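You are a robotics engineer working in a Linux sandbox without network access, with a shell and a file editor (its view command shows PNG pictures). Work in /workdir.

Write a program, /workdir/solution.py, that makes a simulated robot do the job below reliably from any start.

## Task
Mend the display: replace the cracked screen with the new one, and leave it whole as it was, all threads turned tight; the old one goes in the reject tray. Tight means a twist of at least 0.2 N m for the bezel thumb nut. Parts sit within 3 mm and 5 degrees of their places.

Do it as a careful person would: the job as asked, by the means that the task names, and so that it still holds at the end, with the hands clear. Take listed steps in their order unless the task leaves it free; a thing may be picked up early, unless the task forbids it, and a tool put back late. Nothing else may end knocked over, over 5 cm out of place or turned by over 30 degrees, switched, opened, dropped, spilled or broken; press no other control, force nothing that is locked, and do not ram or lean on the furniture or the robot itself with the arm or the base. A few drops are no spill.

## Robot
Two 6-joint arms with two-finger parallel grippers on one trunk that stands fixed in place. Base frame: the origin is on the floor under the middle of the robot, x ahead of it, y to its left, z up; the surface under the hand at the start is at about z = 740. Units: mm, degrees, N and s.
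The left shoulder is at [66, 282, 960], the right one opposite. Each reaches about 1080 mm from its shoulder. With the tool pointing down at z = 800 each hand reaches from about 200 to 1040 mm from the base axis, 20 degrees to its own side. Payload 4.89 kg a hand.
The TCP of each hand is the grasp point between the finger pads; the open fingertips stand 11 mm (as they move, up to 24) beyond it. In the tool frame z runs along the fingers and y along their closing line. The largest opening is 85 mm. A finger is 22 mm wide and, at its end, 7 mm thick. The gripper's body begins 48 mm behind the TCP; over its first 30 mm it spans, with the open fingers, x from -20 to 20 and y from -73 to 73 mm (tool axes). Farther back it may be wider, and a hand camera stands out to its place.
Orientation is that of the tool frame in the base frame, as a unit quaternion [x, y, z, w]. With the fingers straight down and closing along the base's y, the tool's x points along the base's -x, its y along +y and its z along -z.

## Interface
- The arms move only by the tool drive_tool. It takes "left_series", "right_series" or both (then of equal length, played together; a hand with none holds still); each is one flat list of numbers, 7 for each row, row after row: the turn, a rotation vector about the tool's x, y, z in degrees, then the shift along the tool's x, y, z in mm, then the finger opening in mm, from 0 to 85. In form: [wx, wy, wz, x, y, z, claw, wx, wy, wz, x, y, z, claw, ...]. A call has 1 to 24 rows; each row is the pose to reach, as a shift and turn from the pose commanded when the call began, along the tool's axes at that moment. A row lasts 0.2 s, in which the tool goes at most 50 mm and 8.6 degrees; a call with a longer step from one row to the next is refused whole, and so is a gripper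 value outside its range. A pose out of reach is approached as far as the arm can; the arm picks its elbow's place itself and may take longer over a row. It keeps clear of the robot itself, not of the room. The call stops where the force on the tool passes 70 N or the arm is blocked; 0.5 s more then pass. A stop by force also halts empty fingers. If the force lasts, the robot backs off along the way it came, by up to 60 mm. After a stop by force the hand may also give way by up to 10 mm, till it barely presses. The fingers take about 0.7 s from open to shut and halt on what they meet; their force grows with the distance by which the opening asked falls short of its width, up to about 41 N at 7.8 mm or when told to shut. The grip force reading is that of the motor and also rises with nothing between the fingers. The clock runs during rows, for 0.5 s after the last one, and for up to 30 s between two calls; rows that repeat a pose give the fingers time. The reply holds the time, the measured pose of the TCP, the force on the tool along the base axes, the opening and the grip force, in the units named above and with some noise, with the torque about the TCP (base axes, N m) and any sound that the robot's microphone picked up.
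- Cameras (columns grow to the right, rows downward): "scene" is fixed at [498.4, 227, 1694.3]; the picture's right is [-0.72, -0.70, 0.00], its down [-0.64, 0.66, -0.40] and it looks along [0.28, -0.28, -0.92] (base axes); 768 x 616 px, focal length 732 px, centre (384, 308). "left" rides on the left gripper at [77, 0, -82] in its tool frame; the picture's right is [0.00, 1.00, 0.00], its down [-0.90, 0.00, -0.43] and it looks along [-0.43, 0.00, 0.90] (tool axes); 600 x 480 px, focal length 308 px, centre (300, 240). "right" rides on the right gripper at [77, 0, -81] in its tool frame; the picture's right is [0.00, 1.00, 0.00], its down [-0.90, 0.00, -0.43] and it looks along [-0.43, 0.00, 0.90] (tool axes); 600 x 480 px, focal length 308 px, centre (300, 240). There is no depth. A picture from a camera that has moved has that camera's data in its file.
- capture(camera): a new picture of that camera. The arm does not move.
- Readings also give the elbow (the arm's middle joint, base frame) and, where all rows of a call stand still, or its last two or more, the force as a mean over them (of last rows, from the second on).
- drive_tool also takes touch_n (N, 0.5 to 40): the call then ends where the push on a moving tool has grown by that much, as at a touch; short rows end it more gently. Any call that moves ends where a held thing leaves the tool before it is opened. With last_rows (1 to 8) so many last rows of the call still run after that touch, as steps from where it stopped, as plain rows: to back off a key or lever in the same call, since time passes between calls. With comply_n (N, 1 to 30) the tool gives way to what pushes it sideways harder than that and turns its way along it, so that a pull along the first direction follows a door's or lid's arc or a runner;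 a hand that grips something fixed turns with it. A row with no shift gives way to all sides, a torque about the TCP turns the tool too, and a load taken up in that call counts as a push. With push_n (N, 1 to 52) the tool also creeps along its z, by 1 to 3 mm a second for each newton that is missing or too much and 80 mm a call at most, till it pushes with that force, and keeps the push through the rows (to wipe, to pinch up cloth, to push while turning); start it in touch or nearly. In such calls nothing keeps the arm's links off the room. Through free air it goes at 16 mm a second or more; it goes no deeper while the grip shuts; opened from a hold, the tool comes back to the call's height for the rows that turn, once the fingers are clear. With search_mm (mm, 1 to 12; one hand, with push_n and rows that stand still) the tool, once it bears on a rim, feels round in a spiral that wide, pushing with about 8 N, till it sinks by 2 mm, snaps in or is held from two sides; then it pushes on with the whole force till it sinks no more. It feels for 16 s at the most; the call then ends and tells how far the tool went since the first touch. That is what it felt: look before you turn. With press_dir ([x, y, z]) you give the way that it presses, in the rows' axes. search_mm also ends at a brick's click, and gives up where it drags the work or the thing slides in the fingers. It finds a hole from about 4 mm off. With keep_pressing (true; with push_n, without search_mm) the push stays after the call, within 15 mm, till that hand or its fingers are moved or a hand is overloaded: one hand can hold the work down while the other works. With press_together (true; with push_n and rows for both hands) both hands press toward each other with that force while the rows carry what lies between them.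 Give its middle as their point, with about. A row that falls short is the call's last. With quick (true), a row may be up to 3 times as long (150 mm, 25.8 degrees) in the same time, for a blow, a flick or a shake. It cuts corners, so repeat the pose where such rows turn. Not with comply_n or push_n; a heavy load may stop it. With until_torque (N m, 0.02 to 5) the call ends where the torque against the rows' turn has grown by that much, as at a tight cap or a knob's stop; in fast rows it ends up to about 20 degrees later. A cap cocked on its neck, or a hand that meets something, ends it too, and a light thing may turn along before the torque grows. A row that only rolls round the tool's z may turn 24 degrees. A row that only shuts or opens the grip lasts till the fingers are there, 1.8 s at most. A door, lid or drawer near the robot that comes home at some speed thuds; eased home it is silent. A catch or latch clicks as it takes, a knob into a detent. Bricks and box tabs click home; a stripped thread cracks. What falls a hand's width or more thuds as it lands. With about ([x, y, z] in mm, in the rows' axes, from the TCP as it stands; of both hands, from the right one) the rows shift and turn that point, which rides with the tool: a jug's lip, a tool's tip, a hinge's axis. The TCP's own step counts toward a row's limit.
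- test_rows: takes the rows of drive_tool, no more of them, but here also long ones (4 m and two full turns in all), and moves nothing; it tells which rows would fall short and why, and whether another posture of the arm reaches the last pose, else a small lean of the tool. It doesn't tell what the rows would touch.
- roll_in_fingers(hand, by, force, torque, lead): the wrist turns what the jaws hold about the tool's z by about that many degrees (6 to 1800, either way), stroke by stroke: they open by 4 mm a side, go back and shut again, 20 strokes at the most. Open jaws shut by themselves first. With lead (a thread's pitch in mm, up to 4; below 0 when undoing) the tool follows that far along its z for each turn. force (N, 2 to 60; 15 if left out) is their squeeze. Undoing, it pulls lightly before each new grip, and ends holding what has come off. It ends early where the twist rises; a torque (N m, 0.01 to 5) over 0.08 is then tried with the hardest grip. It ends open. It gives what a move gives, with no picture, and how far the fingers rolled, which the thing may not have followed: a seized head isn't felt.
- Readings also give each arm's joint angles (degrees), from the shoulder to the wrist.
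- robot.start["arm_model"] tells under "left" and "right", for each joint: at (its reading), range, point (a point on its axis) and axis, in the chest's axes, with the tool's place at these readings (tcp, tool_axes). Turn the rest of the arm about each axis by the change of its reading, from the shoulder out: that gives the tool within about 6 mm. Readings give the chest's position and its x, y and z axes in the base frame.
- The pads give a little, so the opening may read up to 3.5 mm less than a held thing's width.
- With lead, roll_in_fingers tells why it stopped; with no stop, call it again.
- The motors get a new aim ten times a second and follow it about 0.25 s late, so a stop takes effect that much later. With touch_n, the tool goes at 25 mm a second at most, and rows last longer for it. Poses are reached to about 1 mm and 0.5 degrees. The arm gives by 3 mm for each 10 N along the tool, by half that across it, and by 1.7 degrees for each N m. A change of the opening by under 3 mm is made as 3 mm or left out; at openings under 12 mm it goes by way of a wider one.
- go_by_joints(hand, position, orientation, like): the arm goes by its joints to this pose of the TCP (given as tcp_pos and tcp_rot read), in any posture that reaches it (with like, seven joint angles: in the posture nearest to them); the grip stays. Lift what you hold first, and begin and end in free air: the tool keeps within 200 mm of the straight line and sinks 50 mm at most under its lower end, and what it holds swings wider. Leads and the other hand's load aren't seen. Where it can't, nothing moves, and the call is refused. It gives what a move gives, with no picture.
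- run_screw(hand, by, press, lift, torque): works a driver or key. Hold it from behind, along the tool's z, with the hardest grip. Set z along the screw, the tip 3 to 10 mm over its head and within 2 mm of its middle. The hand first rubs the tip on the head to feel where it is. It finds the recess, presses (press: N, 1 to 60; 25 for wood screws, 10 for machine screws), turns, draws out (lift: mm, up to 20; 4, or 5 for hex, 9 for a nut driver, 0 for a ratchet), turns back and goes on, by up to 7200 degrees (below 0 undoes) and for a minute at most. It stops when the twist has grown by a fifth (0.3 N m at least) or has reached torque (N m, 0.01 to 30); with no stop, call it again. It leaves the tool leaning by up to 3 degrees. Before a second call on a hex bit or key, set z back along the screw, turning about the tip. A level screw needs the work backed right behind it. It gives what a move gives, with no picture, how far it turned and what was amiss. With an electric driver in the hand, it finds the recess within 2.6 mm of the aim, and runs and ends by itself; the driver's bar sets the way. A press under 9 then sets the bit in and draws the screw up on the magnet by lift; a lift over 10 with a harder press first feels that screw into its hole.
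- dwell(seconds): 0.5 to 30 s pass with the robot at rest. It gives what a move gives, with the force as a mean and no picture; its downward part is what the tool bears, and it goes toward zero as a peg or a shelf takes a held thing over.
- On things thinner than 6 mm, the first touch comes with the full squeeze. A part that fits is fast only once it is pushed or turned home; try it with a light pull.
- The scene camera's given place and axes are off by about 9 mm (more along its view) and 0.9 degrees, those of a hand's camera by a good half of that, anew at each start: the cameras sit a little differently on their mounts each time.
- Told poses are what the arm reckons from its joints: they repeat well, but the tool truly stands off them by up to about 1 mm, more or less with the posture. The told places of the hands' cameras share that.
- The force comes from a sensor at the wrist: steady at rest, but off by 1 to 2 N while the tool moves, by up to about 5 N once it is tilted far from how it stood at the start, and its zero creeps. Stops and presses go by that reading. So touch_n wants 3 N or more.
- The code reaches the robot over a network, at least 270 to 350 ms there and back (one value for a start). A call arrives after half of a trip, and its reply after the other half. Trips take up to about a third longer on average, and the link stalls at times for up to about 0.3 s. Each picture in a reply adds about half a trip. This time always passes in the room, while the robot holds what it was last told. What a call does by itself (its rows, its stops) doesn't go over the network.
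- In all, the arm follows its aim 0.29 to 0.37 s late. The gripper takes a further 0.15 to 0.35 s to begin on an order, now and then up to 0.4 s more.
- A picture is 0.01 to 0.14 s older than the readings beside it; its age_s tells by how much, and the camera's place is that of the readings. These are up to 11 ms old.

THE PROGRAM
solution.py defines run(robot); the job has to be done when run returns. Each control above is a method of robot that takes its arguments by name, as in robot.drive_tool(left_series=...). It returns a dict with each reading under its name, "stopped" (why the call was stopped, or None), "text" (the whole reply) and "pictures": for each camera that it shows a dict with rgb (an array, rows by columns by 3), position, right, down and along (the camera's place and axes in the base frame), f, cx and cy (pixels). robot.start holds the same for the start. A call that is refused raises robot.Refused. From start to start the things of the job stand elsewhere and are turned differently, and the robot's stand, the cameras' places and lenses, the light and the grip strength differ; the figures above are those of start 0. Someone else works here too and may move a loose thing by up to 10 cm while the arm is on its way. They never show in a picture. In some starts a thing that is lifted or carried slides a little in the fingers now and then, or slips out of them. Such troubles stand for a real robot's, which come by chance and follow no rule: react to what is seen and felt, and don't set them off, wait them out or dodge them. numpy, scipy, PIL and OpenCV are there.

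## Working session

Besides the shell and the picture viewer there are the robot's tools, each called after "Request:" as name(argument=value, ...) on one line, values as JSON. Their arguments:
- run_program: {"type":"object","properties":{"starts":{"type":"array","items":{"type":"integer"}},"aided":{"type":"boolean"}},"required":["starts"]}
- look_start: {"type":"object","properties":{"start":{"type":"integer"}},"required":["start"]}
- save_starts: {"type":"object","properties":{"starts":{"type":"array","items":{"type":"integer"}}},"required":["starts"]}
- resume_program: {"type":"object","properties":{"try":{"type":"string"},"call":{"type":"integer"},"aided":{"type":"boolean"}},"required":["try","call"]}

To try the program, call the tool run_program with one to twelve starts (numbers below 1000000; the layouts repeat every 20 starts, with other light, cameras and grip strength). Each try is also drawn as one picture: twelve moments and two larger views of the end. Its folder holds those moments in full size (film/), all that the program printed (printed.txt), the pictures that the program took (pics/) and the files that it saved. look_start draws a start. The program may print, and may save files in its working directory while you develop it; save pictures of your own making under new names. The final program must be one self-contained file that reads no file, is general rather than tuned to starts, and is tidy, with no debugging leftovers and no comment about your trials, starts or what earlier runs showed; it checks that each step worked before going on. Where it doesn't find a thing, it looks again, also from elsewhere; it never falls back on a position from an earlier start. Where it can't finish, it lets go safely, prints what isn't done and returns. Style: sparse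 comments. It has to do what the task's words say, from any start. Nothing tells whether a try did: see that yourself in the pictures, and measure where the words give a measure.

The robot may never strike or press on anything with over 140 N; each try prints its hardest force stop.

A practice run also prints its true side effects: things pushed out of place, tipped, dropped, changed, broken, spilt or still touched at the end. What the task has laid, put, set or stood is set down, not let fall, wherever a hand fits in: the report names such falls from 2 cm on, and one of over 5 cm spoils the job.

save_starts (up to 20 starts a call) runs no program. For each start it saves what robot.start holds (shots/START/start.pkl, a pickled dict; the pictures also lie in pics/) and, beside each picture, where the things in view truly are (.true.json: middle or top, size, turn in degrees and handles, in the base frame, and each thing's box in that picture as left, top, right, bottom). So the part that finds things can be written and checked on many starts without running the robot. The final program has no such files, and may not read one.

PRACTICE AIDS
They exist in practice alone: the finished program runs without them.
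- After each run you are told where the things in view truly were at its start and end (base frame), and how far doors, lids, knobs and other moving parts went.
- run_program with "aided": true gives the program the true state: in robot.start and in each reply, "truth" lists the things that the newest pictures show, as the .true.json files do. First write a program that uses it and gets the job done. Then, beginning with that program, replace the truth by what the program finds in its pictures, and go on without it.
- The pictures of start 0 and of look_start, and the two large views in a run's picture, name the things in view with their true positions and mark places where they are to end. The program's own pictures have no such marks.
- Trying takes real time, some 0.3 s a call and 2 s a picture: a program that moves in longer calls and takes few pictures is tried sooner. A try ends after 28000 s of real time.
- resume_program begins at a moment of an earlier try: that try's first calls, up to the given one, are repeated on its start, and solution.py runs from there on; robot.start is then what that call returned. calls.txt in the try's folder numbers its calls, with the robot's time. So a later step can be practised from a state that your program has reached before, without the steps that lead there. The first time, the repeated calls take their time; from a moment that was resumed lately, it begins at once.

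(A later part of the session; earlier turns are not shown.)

View /workdir/pics/m0.png

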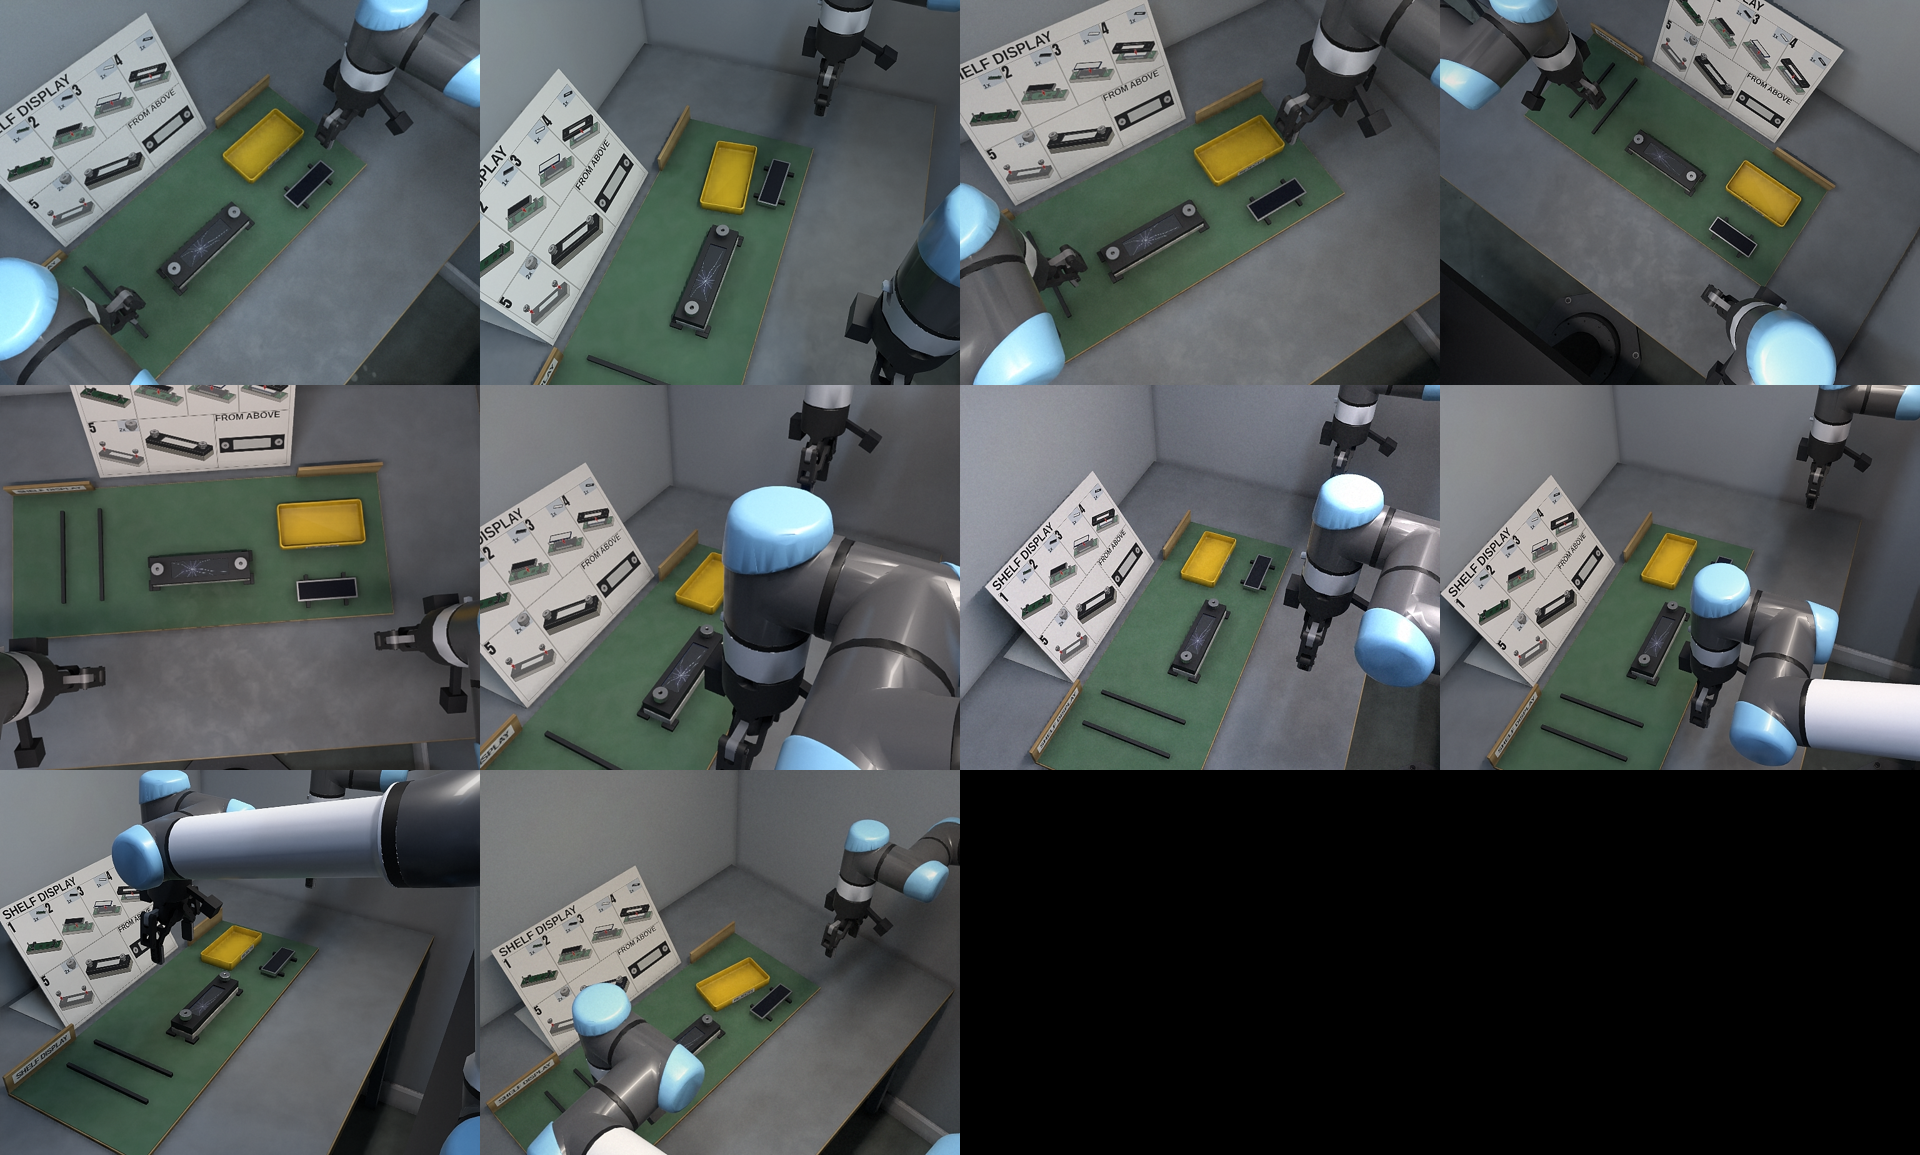

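View /workdir/pics/m1.png

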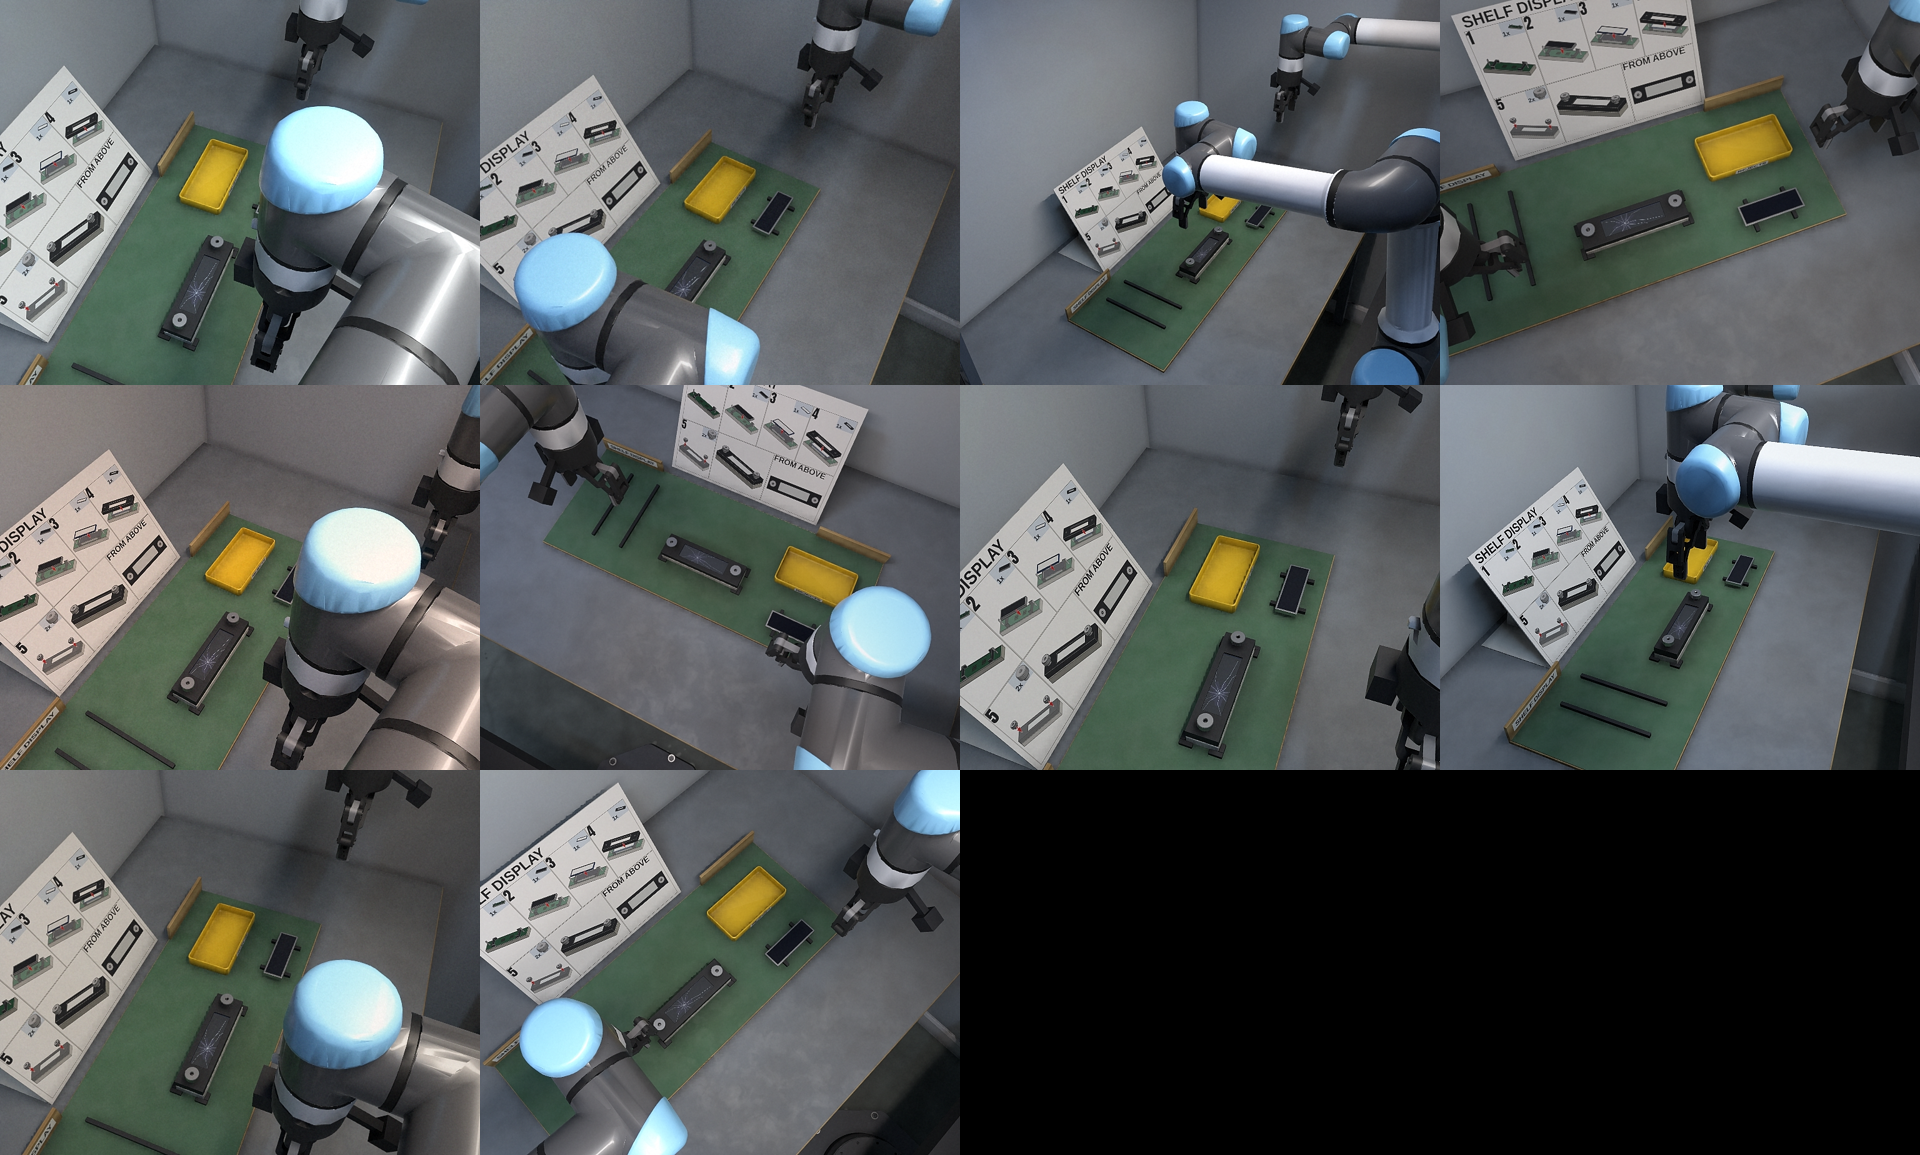

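View /workdir/pics/sheet.png

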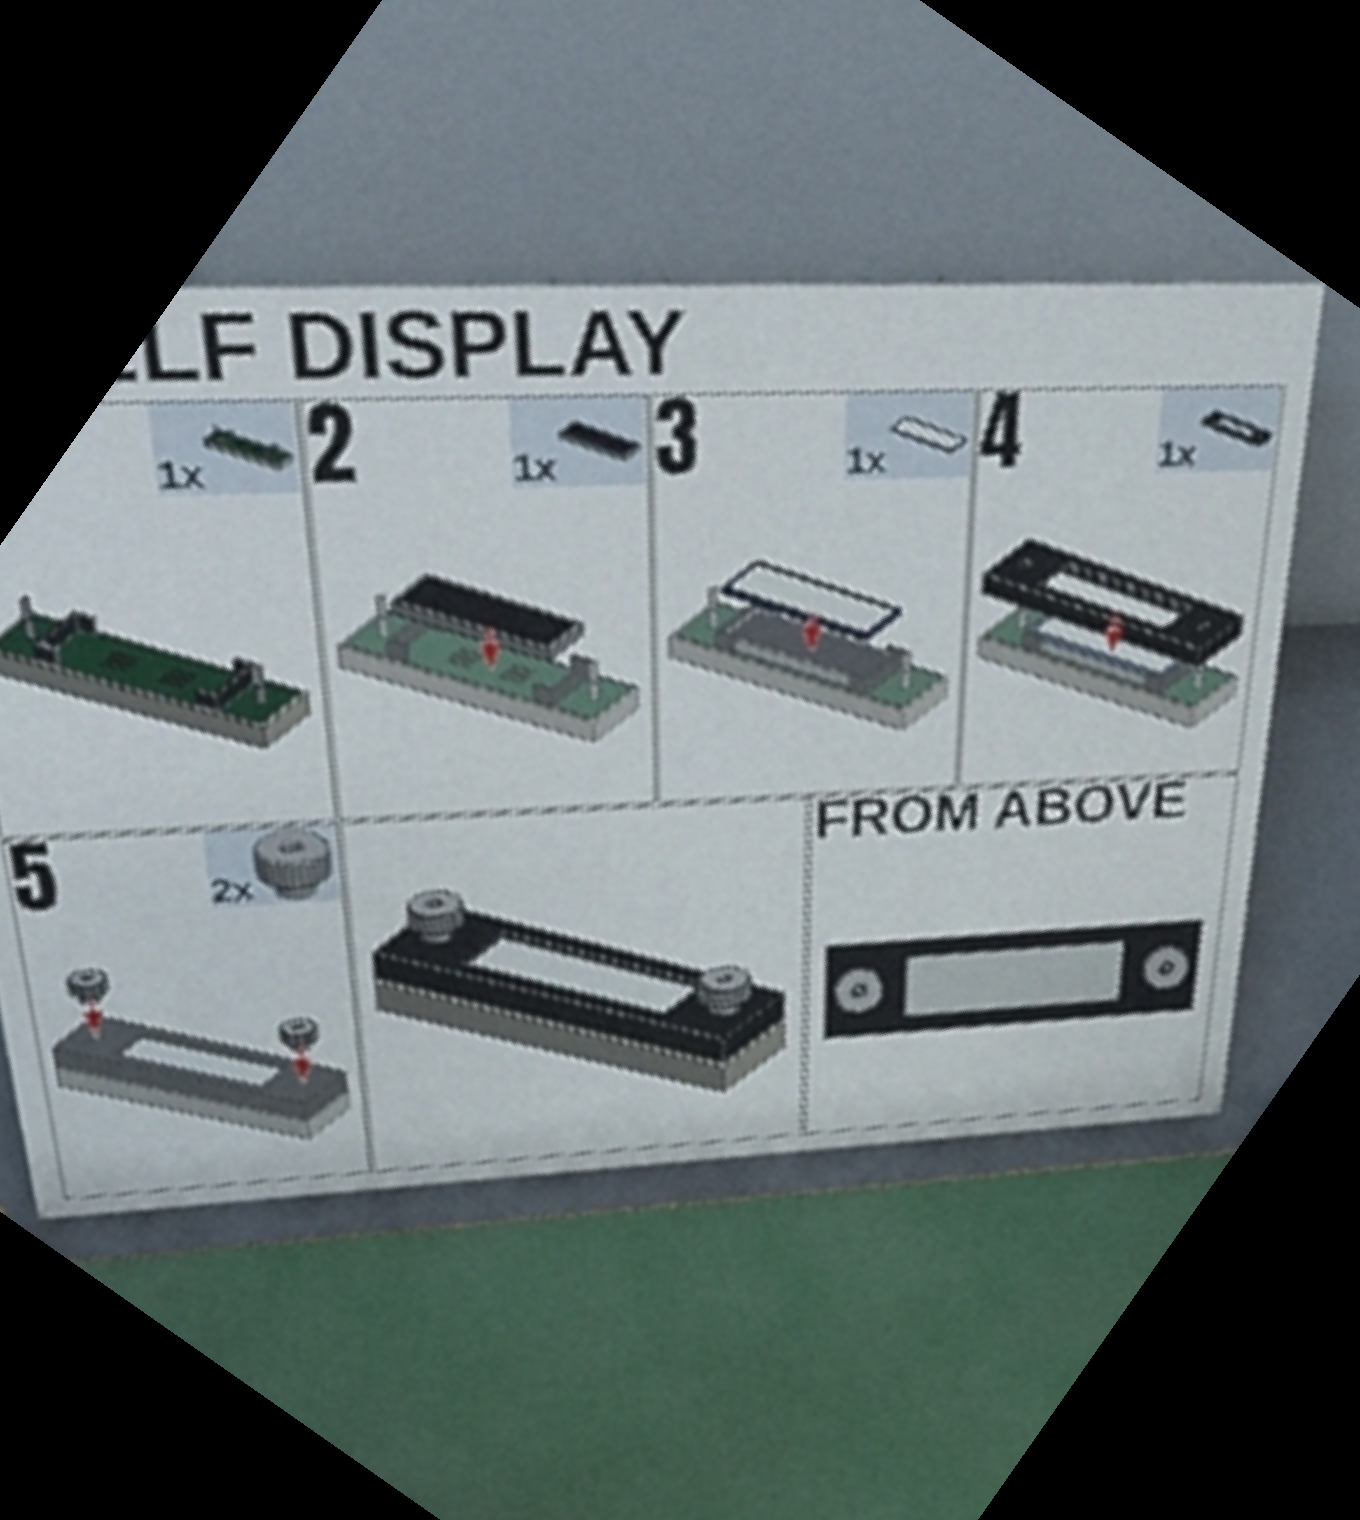

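```bash
cd /workdir; mkdir -p dev; cat > dev/lib0.py <<'E'
import numpy as np, time, pickle
from scipy.spatial.transform import Rotation as Rot

def down(yaw, tilt=0.0):
    return Rot.from_euler('z', yaw, degrees=True) * Rot.from_quat([0, 1, 0, 0]) * Rot.from_euler('y', tilt, degrees=True)

class Arm:
    def __init__(s, robot, name):
        s.r, s.n = robot, name
        s.take(robot.start); s.claw = robot.start[name + '_opening'] if robot.start[name + '_opening']<85 else 85
    def take(s, rep):
        s.rep = rep
        s.p = np.array(rep[s.n + '_tcp_pos'], float); s.R = Rot.from_quat(rep[s.n + '_tcp_rot'])
        s.F = np.array(rep[s.n + '_wrist_force']); s.M = np.array(rep[s.n + '_moment']); s.open = rep[s.n + '_opening']; s.gf = rep[s.n + '_grasp_force']
    def show(s, tag=''):
        print(tag, s.n, 't', s.rep['clock'], s.p, np.round((s.R*down(0).inv()).as_rotvec(degrees=True),2), 'F', s.F, 'M', s.M, 'open', s.open, s.gf, s.rep['stopped'], list(s.rep.get('pictures',{})))
    def drive(s, rows, **k):
        rep = s.r.drive_tool(**{s.n + '_series': [float(v) for r in rows for v in r]}, **k)
        s.take(rep); return rep
    def go(s, p=None, R=None, claw=None, step=40, hold=0, **k):
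        p = s.p if p is None else np.array(p, float); R = s.R if R is None else R
        if claw is not None: s.claw = claw
        d = s.R.inv().apply(p - s.p); w = (s.R.inv() * R).as_rotvec(degrees=True)
        n = int(max(1, np.ceil(np.linalg.norm(d) / step), np.ceil(np.linalg.norm(w) / 8)))
        if n+hold > 24:
            f=20/n
            s.go(s.p+(p-s.p)*f, s.R*Rot.from_rotvec(w*f,degrees=True), step=step, **k)
            return s.go(p,R,step=step,hold=hold,**k)
        rows = [[*(w * i / n), *(d * i / n), s.claw] for i in range(1, n + 1)]
        return s.drive(rows+[rows[-1]]*hold, **k)
    def grip(s, w, n=1):
        s.claw = w
        return s.drive([[0,0,0,0,0,0,w]]*n)
def truth(rep, name):
    return [t for t in rep['truth'] if t['name']==name and 'centre' in t]
E
cat dev/lib0.py > solution.py; cat >> solution.py <<'E'
def run(robot):
    L=Arm(robot,'left'); Rr=Arm(robot,'right')
    print(robot.start['truth'])
    c=np.array([763,75,0.])
    t=time.time()
    r=Rr.go([683,-330,1005]); Rr.show(); print(r['text'], time.time()-t)
    for p,yaw,tilt in [((0,0,900),0,0),((0,0,850),0,0),((0,84,830),0,0),((0,0,850),-90,0),((0,-60,830),-90,0),((0,0,900),-90,25),((0,0,900),90,0),((-30,0,800),0,-30)]:
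        q=c+p
        if tilt==-30: L.go(c+(-30,0,900),down(0)); q=c+(-60,0,830)
        r=L.go(q,down(yaw,tilt)); L.show(str(p)); print(L.rep['left_joint angles'])
        r=robot.capture(camera='left'); L.take(r); L.show('cap')
    print(r['text'])
    L.go(c+(0,260,900),down(0)); robot.capture(camera='left')
    L.go(c+(-100,300,1000),down(0))
    Rr.go(c+(-60,-260,850),down(0)); robot.capture(camera='right')
    Rr.go(c+(-60,-260,850),down(90)); robot.capture(camera='right')
E
```

```text
(no output)
```

Request:
run_program(starts=[0], aided=true)

```text
start 0: the program crashed; ended at 5 s after 3 calls; force stops 0; side effects: none; picture: runs/002_start0/film.png
truly, at the start (base frame, mm): new screen middle [703.0, -185.0, 763.0], turned -90.0 degrees; display window middle [763.0, 75.0, 779.0], turned -90.0 degrees; display bezel middle [763.0, 75.0, 777.0], turned -90.0 degrees; bezel thumb nut middle [763.0, 159.0, 796.0], turned -90.0 degrees; bezel thumb nut middle [763.0, -9.0, 796.0], turned -90.0 degrees; cracked screen middle [763.0, 75.0, 772.0], turned -90.0 degrees; reject tray top [843.0, -185.0, 754.0], turned -90.0 degrees; reject tray middle [843.0, -185.0, 763.0], turned -90.0 degrees; display housing middle [763.0, 75.0, 774.0], turned -90.0 degrees; display work board middle [803.0, 75.0, 766.0], turned -90.0 degrees
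truly, at the end (base frame, mm): new screen middle [703.0, -185.0, 763.0], turned -90.0 degrees; display window middle [763.0, 75.0, 779.0], turned -90.0 degrees; display bezel middle [763.0, 75.0, 777.0], turned -90.0 degrees; bezel thumb nut middle [763.0, 159.0, 796.0], turned -90.0 degrees; bezel thumb nut middle [763.0, -9.0, 796.0], turned -90.0 degrees; cracked screen middle [763.0, 75.0, 772.0], turned -90.0 degrees; reject tray top [843.0, -185.0, 754.0], turned -90.0 degrees; display housing middle [763.0, 75.0, 774.0], turned -90.0 degrees; display work board middle [803.0, 75.0, 766.0], turned -90.0 degrees; reject tray middle [843.0, -185.0, 763.0], turned -90.0 degrees; display leaflet middle [1077.0, 78.0, 873.0], turned -90.0 degrees
.0, 806.0]}, {'name': 'bezel thumb nut', 'centre': [763.0, -9.0, 796.0], 'size': [26.0, 26.0, 20.0], 'yaw': -90.0, 'tilt': 0, 'foot_top_z': [786.0, 806.0]}, {'name': 'cracked screen', 'centre': [763.0, 75.0, 772.0], 'size': [125.0, 42.0, 9.0], 'yaw': -90.0, 'tilt': 0, 'foot_top_z': [768.0, 777.0]}, {'name': 'reject tray', 'top': [843.0, -185.0, 754.0], 'size': [170.0, 84.0], 'yaw': -90.0}, {'name': 'reject tray', 'centre': [843.0, -185.0, 763.0], 'size': [180.0, 95.0, 26.0], 'yaw': -90.0, 'tilt': 0, 'foot_top_z': [750.0, 776.0]}, {'name': 'display housing', 'centre': [763.0, 75.0, 774.0], 'size': [204.0, 55.0, 48.0], 'yaw': -90.0, 'tilt': 0, 'foot_top_z': [750.0, 798.0]}, {'name': 'display work board', 'centre': [803.0, 75.0, 766.0], 'size': [800.0, 320.0, 52.0], 'yaw': -90.0, 'tilt': 0, 'foot_top_z': [740.0, 792.0]}]
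 right t 1.8 [ 683.3 -329.9 1005.1] [0.11 0.   0.  ] F [ 0.3  0.3 -0.3] M [-0.05  0.05  0.  ] open 85.2 0.1 None []
clock: 1.8
left_tcp_pos: [684.6, 311.1, 1056.1]
left_tcp_rot: [0.001, 1.0, -0.001, 0.001]
left_wrist_force: [-0.1, -0.1, 0.1]
left_moment: [0.01, -0.03, -0.01]
left_opening: 85.2
left_grasp_force: 0.1
left_joint angles: [-2.3, 18.2, 0.0, 81.4, 99.8, 89.9, -2.4]
left_elbow: [193.1, 418.2, 1364.1]
right_tcp_pos: [683.3, -329.9, 1005.1]
right_tcp_rot: [0.0, 1.0, 0.001, 0.0]
right_wrist_force: [0.3, 0.3, -0.3]
right_moment: [-0.05, 0.05, 0.0]
right_opening: 85.2
right_grasp_force: 0.1
right_joint angles: [-4.1, 19.3, 0.0, 87.6, 106.9, 89.9, -4.1]
right_elbow: [201.1, -423.2, 1360.9]
right joints allow a turn about the tool's z of: [180.0, -170.0]
chest position: [0.1, -0.1, 959.9]
chest axes: [[1.0, -0.0001, 0.0001], [0.0001, 1.0, 0.0001], [-0.0001, -0.0001, 1.0]] 1.5034458637237549
(0, 0, 900) left t 4.5 [762.9  74.4 899.9] [ 0.11  0.   -0.11] F [ 0.   0.8 -0.3] M [-0.11 -0.01  0.  ] open 85.2 0.1 None []
[16.3, 44.7, 0.0, 63.2, 107.8, 90.0, 16.3]
Traceback (most recent call last):
  File "solution.py", line 46, in run
    r=robot.capture(camera='left'); L.take(r); L.show('cap')
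                                    ~~~~~~^^^
  File "solution.py", line 13, in take
    s.p = np.array(rep[s.n + '_tcp_pos'], float); s.R = Rot.from_quat(rep[s.n + '_tcp_rot'])
                   ~~~^^^^^^^^^^^^^^^^^^
KeyError: 'left_tcp_pos'
```

```bash
cd /workdir; cat dev/lib0.py > solution.py; cat >> solution.py <<'E'
def run(robot):
    L=Arm(robot,'left'); Rr=Arm(robot,'right')
    c=np.array([763,75,0.])
    t=time.time()
    r=Rr.go([683,-330,1005]); Rr.show(); print(r.keys())
    for p,yaw,tilt in [((0,0,900),0,0),((0,0,850),0,0),((0,84,830),0,0),((0,0,850),-90,0),((0,-60,830),-90,0),((0,0,900),-90,25),((0,0,900),90,0),((-30,0,800),0,-30)]:
        q=c+p
        if tilt==-30: L.go(c+(-30,0,900),down(0)); q=c+(-60,0,830)
        r=L.go(q,down(yaw,tilt)); L.show(str(p)); print(L.rep['left_joint angles'])
        r=robot.capture(camera='left')
        print({k:v for k,v in r['pictures']['left'].items() if k!='rgb'})
    print(r['text'], r.keys())
    L.go(c+(0,260,900),down(0)); robot.capture(camera='left')
    L.go(c+(-100,300,1000),down(0))
    Rr.go(c+(-60,-260,850),down(0)); robot.capture(camera='right')
    Rr.go(c+(-60,-260,850),down(90)); robot.capture(camera='right')
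E
```

```text
(no output)
```

Request:
run_program(starts=[0], aided=true)

```text
start 0: the program ran to its end; ended at 42 s after 25 calls; force stops 0; side effects: none; picture: runs/003_start0/film.png
truly, at the start (base frame, mm): new screen middle [703.0, -185.0, 763.0], turned -90.0 degrees; display window middle [763.0, 75.0, 779.0], turned -90.0 degrees; display bezel middle [763.0, 75.0, 777.0], turned -90.0 degrees; bezel thumb nut middle [763.0, 159.0, 796.0], turned -90.0 degrees; bezel thumb nut middle [763.0, -9.0, 796.0], turned -90.0 degrees; cracked screen middle [763.0, 75.0, 772.0], turned -90.0 degrees; reject tray top [843.0, -185.0, 754.0], turned -90.0 degrees; reject tray middle [843.0, -185.0, 763.0], turned -90.0 degrees; display housing middle [763.0, 75.0, 774.0], turned -90.0 degrees; display work board middle [803.0, 75.0, 766.0], turned -90.0 degrees
truly, at the end (base frame, mm): new screen middle [703.0, -185.0, 763.0], turned -90.0 degrees; display window middle [763.0, 75.0, 779.0], turned -90.0 degrees; display bezel middle [763.0, 75.0, 777.0], turned -90.0 degrees; bezel thumb nut middle [763.0, 159.0, 796.0], turned -90.0 degrees; bezel thumb nut middle [763.0, -9.0, 796.0], turned -90.0 degrees; cracked screen middle [763.0, 75.0, 772.0], turned -90.0 degrees; reject tray top [843.0, -185.0, 754.0], turned -90.0 degrees; reject tray middle [843.0, -185.0, 763.0], turned -90.0 degrees; display housing middle [763.0, 75.0, 774.0], turned -90.0 degrees; display work board middle [803.0, 75.0, 766.0], turned -90.0 degrees
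 830) left t 8.9 [763.  159.1 830.1] [-0.23 -0.11  0.46] F [ 0.3 -0.1 -0.6] M [0.01 0.02 0.  ] open 85.2 0.0 None []
[10.0, 44.1, 0.0, 75.4, 119.7, 89.8, 10.4]
{'position': array([686.7, 159. , 911. ]), 'right': array([-0.006 ,  1.    , -0.0029]), 'down': array([0.9022, 0.0067, 0.4314]), 'along': array([ 4.314e-01, -1.000e-04, -9.022e-01]), 'f': 307.7, 'cx': 300.0, 'cy': 240.0, 'age_s': 0.111}
(0, 0, 850) left t 13.0 [762.2  75.1 849.1] [  0.     0.13 -90.16] F [-0.1  0.2 -1. ] M [-0.03 -0.01 -0.01] open 85.2 0.1 None []
[16.3, 47.2, 0.0, 66.5, 113.7, 90.1, -73.9]
{'position': array([763.4, 152.1, 930.2]), 'right': array([ 1.0e+00, -3.4e-03, -1.0e-04]), 'down': array([-0.003 , -0.9029,  0.43  ]), 'along': array([-0.0015, -0.43  , -0.9029]), 'f': 307.7, 'cx': 300.0, 'cy': 240.0, 'age_s': 0.109}
(0, -60, 830) left t 15.0 [763.   15.  830.1] [  0.13   0.13 -90.08] F [ 0.1 -0.3 -0.2] M [ 0.03  0.02 -0.01] open 85.2 0.1 None []
[20.5, 52.5, 0.0, 59.5, 111.9, 90.2, -69.6]
{'position': array([763.9,  92.1, 911.2]), 'right': array([ 1.0e+00, -2.7e-03, -1.0e-04]), 'down': array([-0.0024, -0.9026,  0.4303]), 'along': array([-0.0013, -0.4303, -0.9026]), 'f': 307.7, 'cx': 300.0, 'cy': 240.0, 'age_s': 0.104}
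(0, 0, 900) left t 17.5 [763.7  75.3 900.9] [ 19.47  19.08 -88.49] F [0.2 0.3 0.2] M [ 0.01 -0.01 -0.04] open 85.2 0.1 None []
[23.1, 52.8, 0.0, 48.7, 91.6, 112.7, -64.9]
{'position': array([ 764.2,  110.8, 1006.5]), 'right': array([ 1.    , -0.0021,  0.0023]), 'down': array([-0.0021, -0.9999,  0.0131]), 'along': array([ 0.0023, -0.0131, -0.9999]), 'f': 307.7, 'cx': 300.0, 'cy': 240.0, 'age_s': 0.112}
(0, 0, 900) left t 23.7 [762.7  74.9 899.1] [ 0.38  0.25 90.  ] F [ 0.   0.8 -0.5] M [-0.1  -0.01 -0.01] open 85.2 0.0 None []
[16.3, 44.8, 0.0, 62.9, 107.4, 90.0, 106.3]
{'position': array([763.8,  -2.3, 980. ]), 'right': array([-1.   ,  0.001,  0.007]), 'down': array([0.0039, 0.9021, 0.4315]), 'along': array([-0.0059,  0.4315, -0.9021]), 'f': 307.7, 'cx': 300.0, 'cy': 240.0, 'age_s': 0.102}
(-30, 0, 800) left t 29.6 [703.2  75.2 830.7] [  0.12 -29.66   0.  ] F [-0.5  0.8 -0.2] M [-0.09 -0.11 -0.01] open 85.2 0.1 None []
[21.1, 39.0, 0.0, 100.0, 167.0, 100.4, 18.6]
{'position': array([596.8,  74.8, 862.6]), 'right': array([-0.0013,  1.    ,  0.002 ]), 'down': array([ 5.721e-01, -8.000e-04,  8.202e-01]), 'along': array([ 0.8202,  0.0022, -0.5721]), 'f': 307.7, 'cx': 300.0, 'cy': 240.0, 'age_s': 0.116}
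taken dict_keys(['stopped', 'text', 'taken', 'truth', 'pictures'])
```

```bash
cd /workdir; ls -R runs/003_start0 | head -70; cat runs/003_start0/calls.txt | cut -c1-200; cat > dev/mont.py <<'E'
import sys
from PIL import Image
out=sys.argv[1]; cols=int(sys.argv[2]); sc=float(sys.argv[3]); fs=sys.argv[4:]
ims=[Image.open(f).convert('RGB') for f in fs]
w,h=int(max(i.width for i in ims)*sc),int(max(i.height for i in ims)*sc)
W=Image.new('RGB',(cols*w,((len(ims)+cols-1)//cols)*h))
for k,i in enumerate(ims): W.paste(i.resize((int(i.width*sc),int(i.height*sc)),Image.LANCZOS),((k%cols)*w,(k//cols)*h))
W.save(out)
E
python3 dev/mont.py pics/a.png 3 1 $(ls runs/003_start0/pics/*left.png | tail -n +2)
```

```text
runs/003_start0:
calls.txt
film
film.png
pics
printed.txt
solution.py

runs/003_start0/film:
00_0s.png
01_5s.png
02_5s.png
03_13s.png
04_24s.png
05_24s.png
06_30s.png
07_30s.png
08_35s.png
09_42s.png
10_42s.png
11_42s.png

runs/003_start0/pics:
000_left.json
000_left.png
000_right.json
000_right.png
000_scene.json
000_scene.png
003_left.json
003_left.png
006_left.json
006_left.png
008_left.json
008_left.png
011_left.json
011_left.png
013_left.json
013_left.png
015_left.json
015_left.png
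018_left.json
018_left.png
022_left.json
022_left.png
024_left.json
024_left.png
028_right.json
028_right.png
031_right.json
031_right.png
1 1.8 s drive_tool
2 4.5 s drive_tool
3 5.0 s capture
4 6.6 s drive_tool
5 7.0 s capture
6 8.9 s drive_tool
7 9.3 s capture
8 13.0 s drive_tool
9 13.3 s capture
10 15.0 s drive_tool
11 15.4 s capture
12 17.5 s drive_tool
13 17.9 s capture
14 23.7 s drive_tool
15 24.0 s capture
16 27.7 s drive_tool
17 29.6 s drive_tool
18 30.0 s capture
19 32.7 s drive_tool
20 33.1 s capture
21 35.2 s drive_tool
22 37.5 s drive_tool
23 37.9 s capture
24 41.6 s drive_tool
25 42.0 s capture
```

View /workdir/pics/a.png

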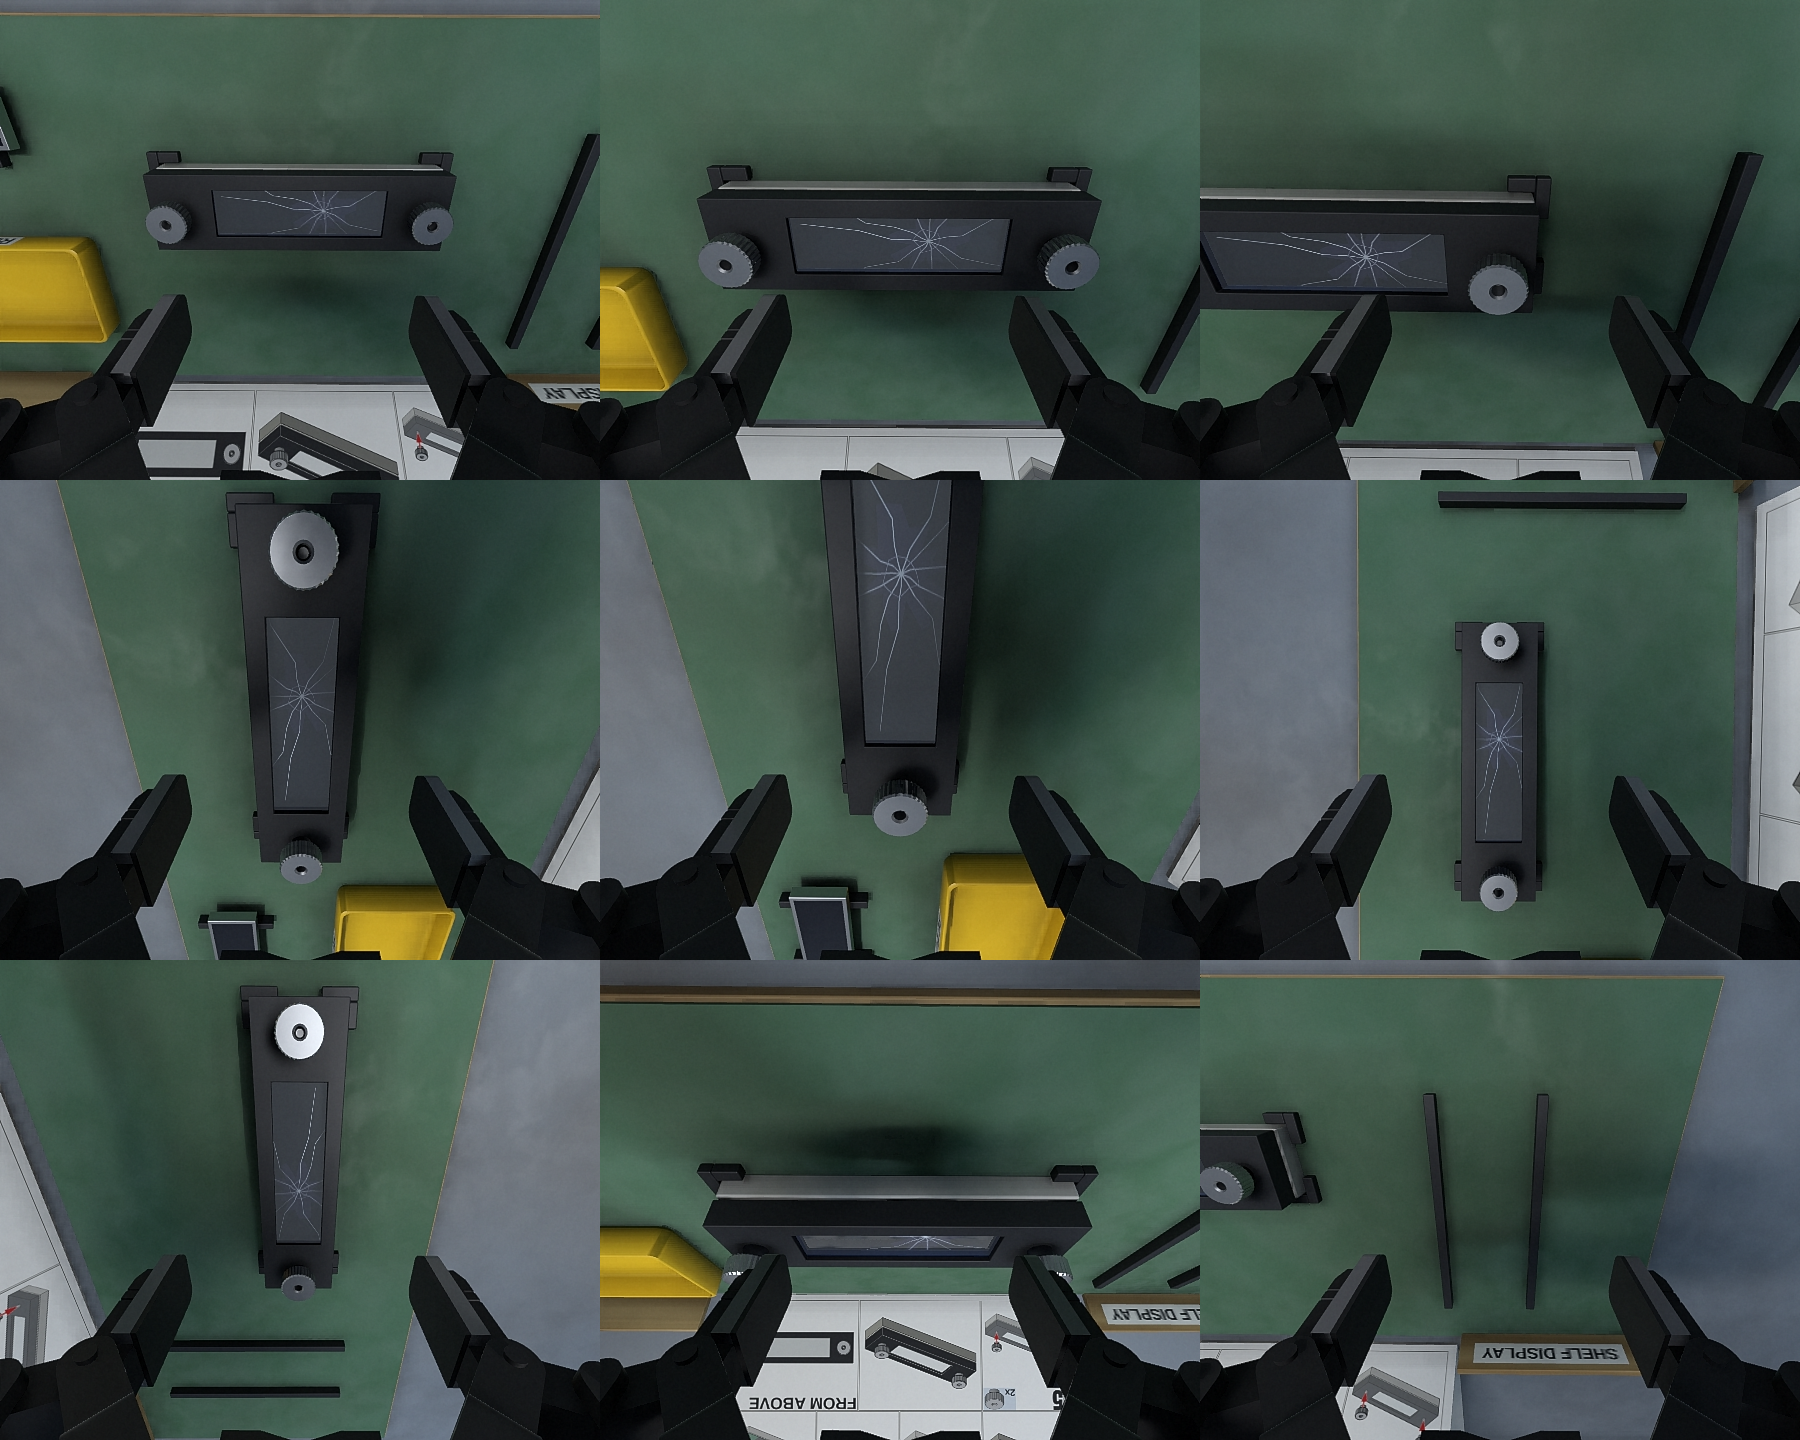

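```bash
cd /workdir; cat dev/lib0.py > solution.py; cat >> solution.py <<'E'
def brief(r):
    return ' | '.join(l for l in r['text'].split('\n') if not l.startswith(('right_','chest','left_joint','left_elbow')))
def run(robot):
    L=Arm(robot,'left'); Rr=Arm(robot,'right')
    c=np.array([763,75,0.])
    r=Rr.go([683,-330,1005])
    for w in (85,55,42,26,10):
        L.go(c+(-80,130,785),down(0),claw=w,hold=2); L.grip(w); L.show('pre')
        r=L.go(c+(-80,130,755),step=2.5,touch_n=4); print(brief(r))
        r=robot.dwell(seconds=0.5); L.take(r); L.show('dw')
        if w==85: print(r.keys())
    L.go(c+(-80,130,850),down(0),claw=45)
    L.go(c+(0,84,850),down(0),claw=45)
    L.go(c+(0,84,814),down(0),hold=2); L.show()
    robot.capture(camera='left')
    L.grip(20); L.show('grip')
    robot.capture(camera='left')
    for i in range(6):
        r=robot.roll_in_fingers(hand='left',by=-720,force=30,lead=-1.0); L.take(r); print(brief(r)); print(r.keys())
        r=robot.capture(camera='left'); print(truth(r,'bezel thumb nut'))
        if L.open<28: break
E
```

```text
(no output)
```

Request:
run_program(starts=[0], aided=true)

```text
start 0: the program ran to its end; ended at 271 s after 35 calls; force stops 0; side effects: sd nut1 is still touched; picture: runs/004_start0/film.png
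truly, at the start (base frame, mm): new screen middle [703.0, -185.0, 763.0], turned -90.0 degrees; display window middle [763.0, 75.0, 779.0], turned -90.0 degrees; display bezel middle [763.0, 75.0, 777.0], turned -90.0 degrees; bezel thumb nut middle [763.0, 159.0, 796.0], turned -90.0 degrees; bezel thumb nut middle [763.0, -9.0, 796.0], turned -90.0 degrees; cracked screen middle [763.0, 75.0, 772.0], turned -90.0 degrees; reject tray top [843.0, -185.0, 754.0], turned -90.0 degrees; reject tray middle [843.0, -185.0, 763.0], turned -90.0 degrees; display housing middle [763.0, 75.0, 774.0], turned -90.0 degrees; display work board middle [803.0, 75.0, 766.0], turned -90.0 degrees
truly, at the end (base frame, mm): new screen middle [703.0, -185.0, 763.0], turned -90.0 degrees; display window middle [764.0, 75.0, 779.0], turned -90.0 degrees; display bezel middle [764.0, 75.0, 778.0], turned -90.0 degrees; bezel thumb nut middle [764.0, 159.0, 807.0], turned 50.0 degrees; bezel thumb nut middle [764.0, -9.0, 796.0], turned -90.0 degrees; cracked screen middle [764.0, 75.0, 772.0], turned -90.0 degrees; reject tray top [843.0, -185.0, 754.0], turned -90.0 degrees; display housing middle [764.0, 75.0, 774.0], turned -90.0 degrees; display work board middle [803.0, 75.0, 766.0], turned -90.0 degrees; display leaflet middle [1077.0, 78.0, 873.0], turned -90.0 degrees; reject tray middle [843.0, -185.0, 763.0], turned -90.0 degrees
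ce', 'right_moment', 'right_opening', 'right_grasp_force', 'right_joint angles', 'right_elbow', 'chest position', 'chest axes', 'fingers rolled', 'strokes', 'truth', 'pictures'])
[{'name': 'bezel thumb nut', 'centre': [764.0, 160.0, 800.0], 'size': [26.0, 26.0, 20.0], 'yaw': -90.0, 'tilt': 0, 'foot_top_z': [790.0, 810.0]}, {'name': 'bezel thumb nut', 'centre': [764.0, -8.0, 796.0], 'size': [26.0, 26.0, 20.0], 'yaw': -90.0, 'tilt': 0, 'foot_top_z': [786.0, 806.0]}]
clock: 260.2 | left_tcp_pos: [763.9, 158.7, 822.9] | left_tcp_rot: [0.005, 1.0, -0.01, 0.003] | left_wrist_force: [-0.4, -0.3, -0.4] | left_mean force: [-0.29, -0.12, -0.48] | left_moment: [0.03, -0.09, 0.0] | left_opening: 38.9 | left_grasp_force: 0.1 | fingers rolled: -720.0 | strokes: 6
dict_keys(['stopped', 'text', 'clock', 'left_tcp_pos', 'left_tcp_rot', 'left_wrist_force', 'left_mean force', 'left_moment', 'left_opening', 'left_grasp_force', 'left_joint angles', 'left_elbow', 'right_tcp_pos', 'right_tcp_rot', 'right_wrist_force', 'right_mean force', 'right_moment', 'right_opening', 'right_grasp_force', 'right_joint angles', 'right_elbow', 'chest position', 'chest axes', 'fingers rolled', 'strokes', 'truth', 'pictures'])
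[{'name': 'bezel thumb nut', 'centre': [764.0, 159.0, 802.0], 'size': [26.0, 26.0, 20.0], 'yaw': -90.0, 'tilt': 0, 'foot_top_z': [792.0, 812.0]}, {'name': 'bezel thumb nut', 'centre': [764.0, -9.0, 796.0], 'size': [26.0, 26.0, 20.0], 'yaw': -90.0, 'tilt': 0, 'foot_top_z': [786.0, 806.0]}]
clock: 270.3 | left_tcp_pos: [764.0, 158.8, 828.2] | left_tcp_rot: [0.938, -0.346, 0.008, 0.009] | left_wrist_force: [0.7, 0.5, -0.8] | left_moment: [-0.08, 0.08, -0.02] | left_opening: 25.9 | left_grasp_force: 41.1 | fingers rolled: -140.0 | strokes: 2 | stopped: it has come off its thread and is still held
dict_keys(['stopped', 'text', 'clock', 'left_tcp_pos', 'left_tcp_rot', 'left_wrist_force', 'left_moment', 'left_opening', 'left_grasp_force', 'left_joint angles', 'left_elbow', 'right_tcp_pos', 'right_tcp_rot', 'right_wrist_force', 'right_moment', 'right_opening', 'right_grasp_force', 'right_joint angles', 'right_elbow', 'chest position', 'chest axes', 'fingers rolled', 'strokes', 'truth', 'pictures'])
[{'name': 'bezel thumb nut', 'centre': [764.0, 159.0, 807.0], 'size': [26.0, 26.0, 20.0], 'yaw': 50.0, 'tilt': 2, 'foot_top_z': [796.0, 818.0]}, {'name': 'bezel thumb nut', 'centre': [764.0, -9.0, 796.0], 'size': [26.0, 26.0, 20.0], 'yaw': -90.0, 'tilt': 0, 'foot_top_z': [786.0, 806.0]}]
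```

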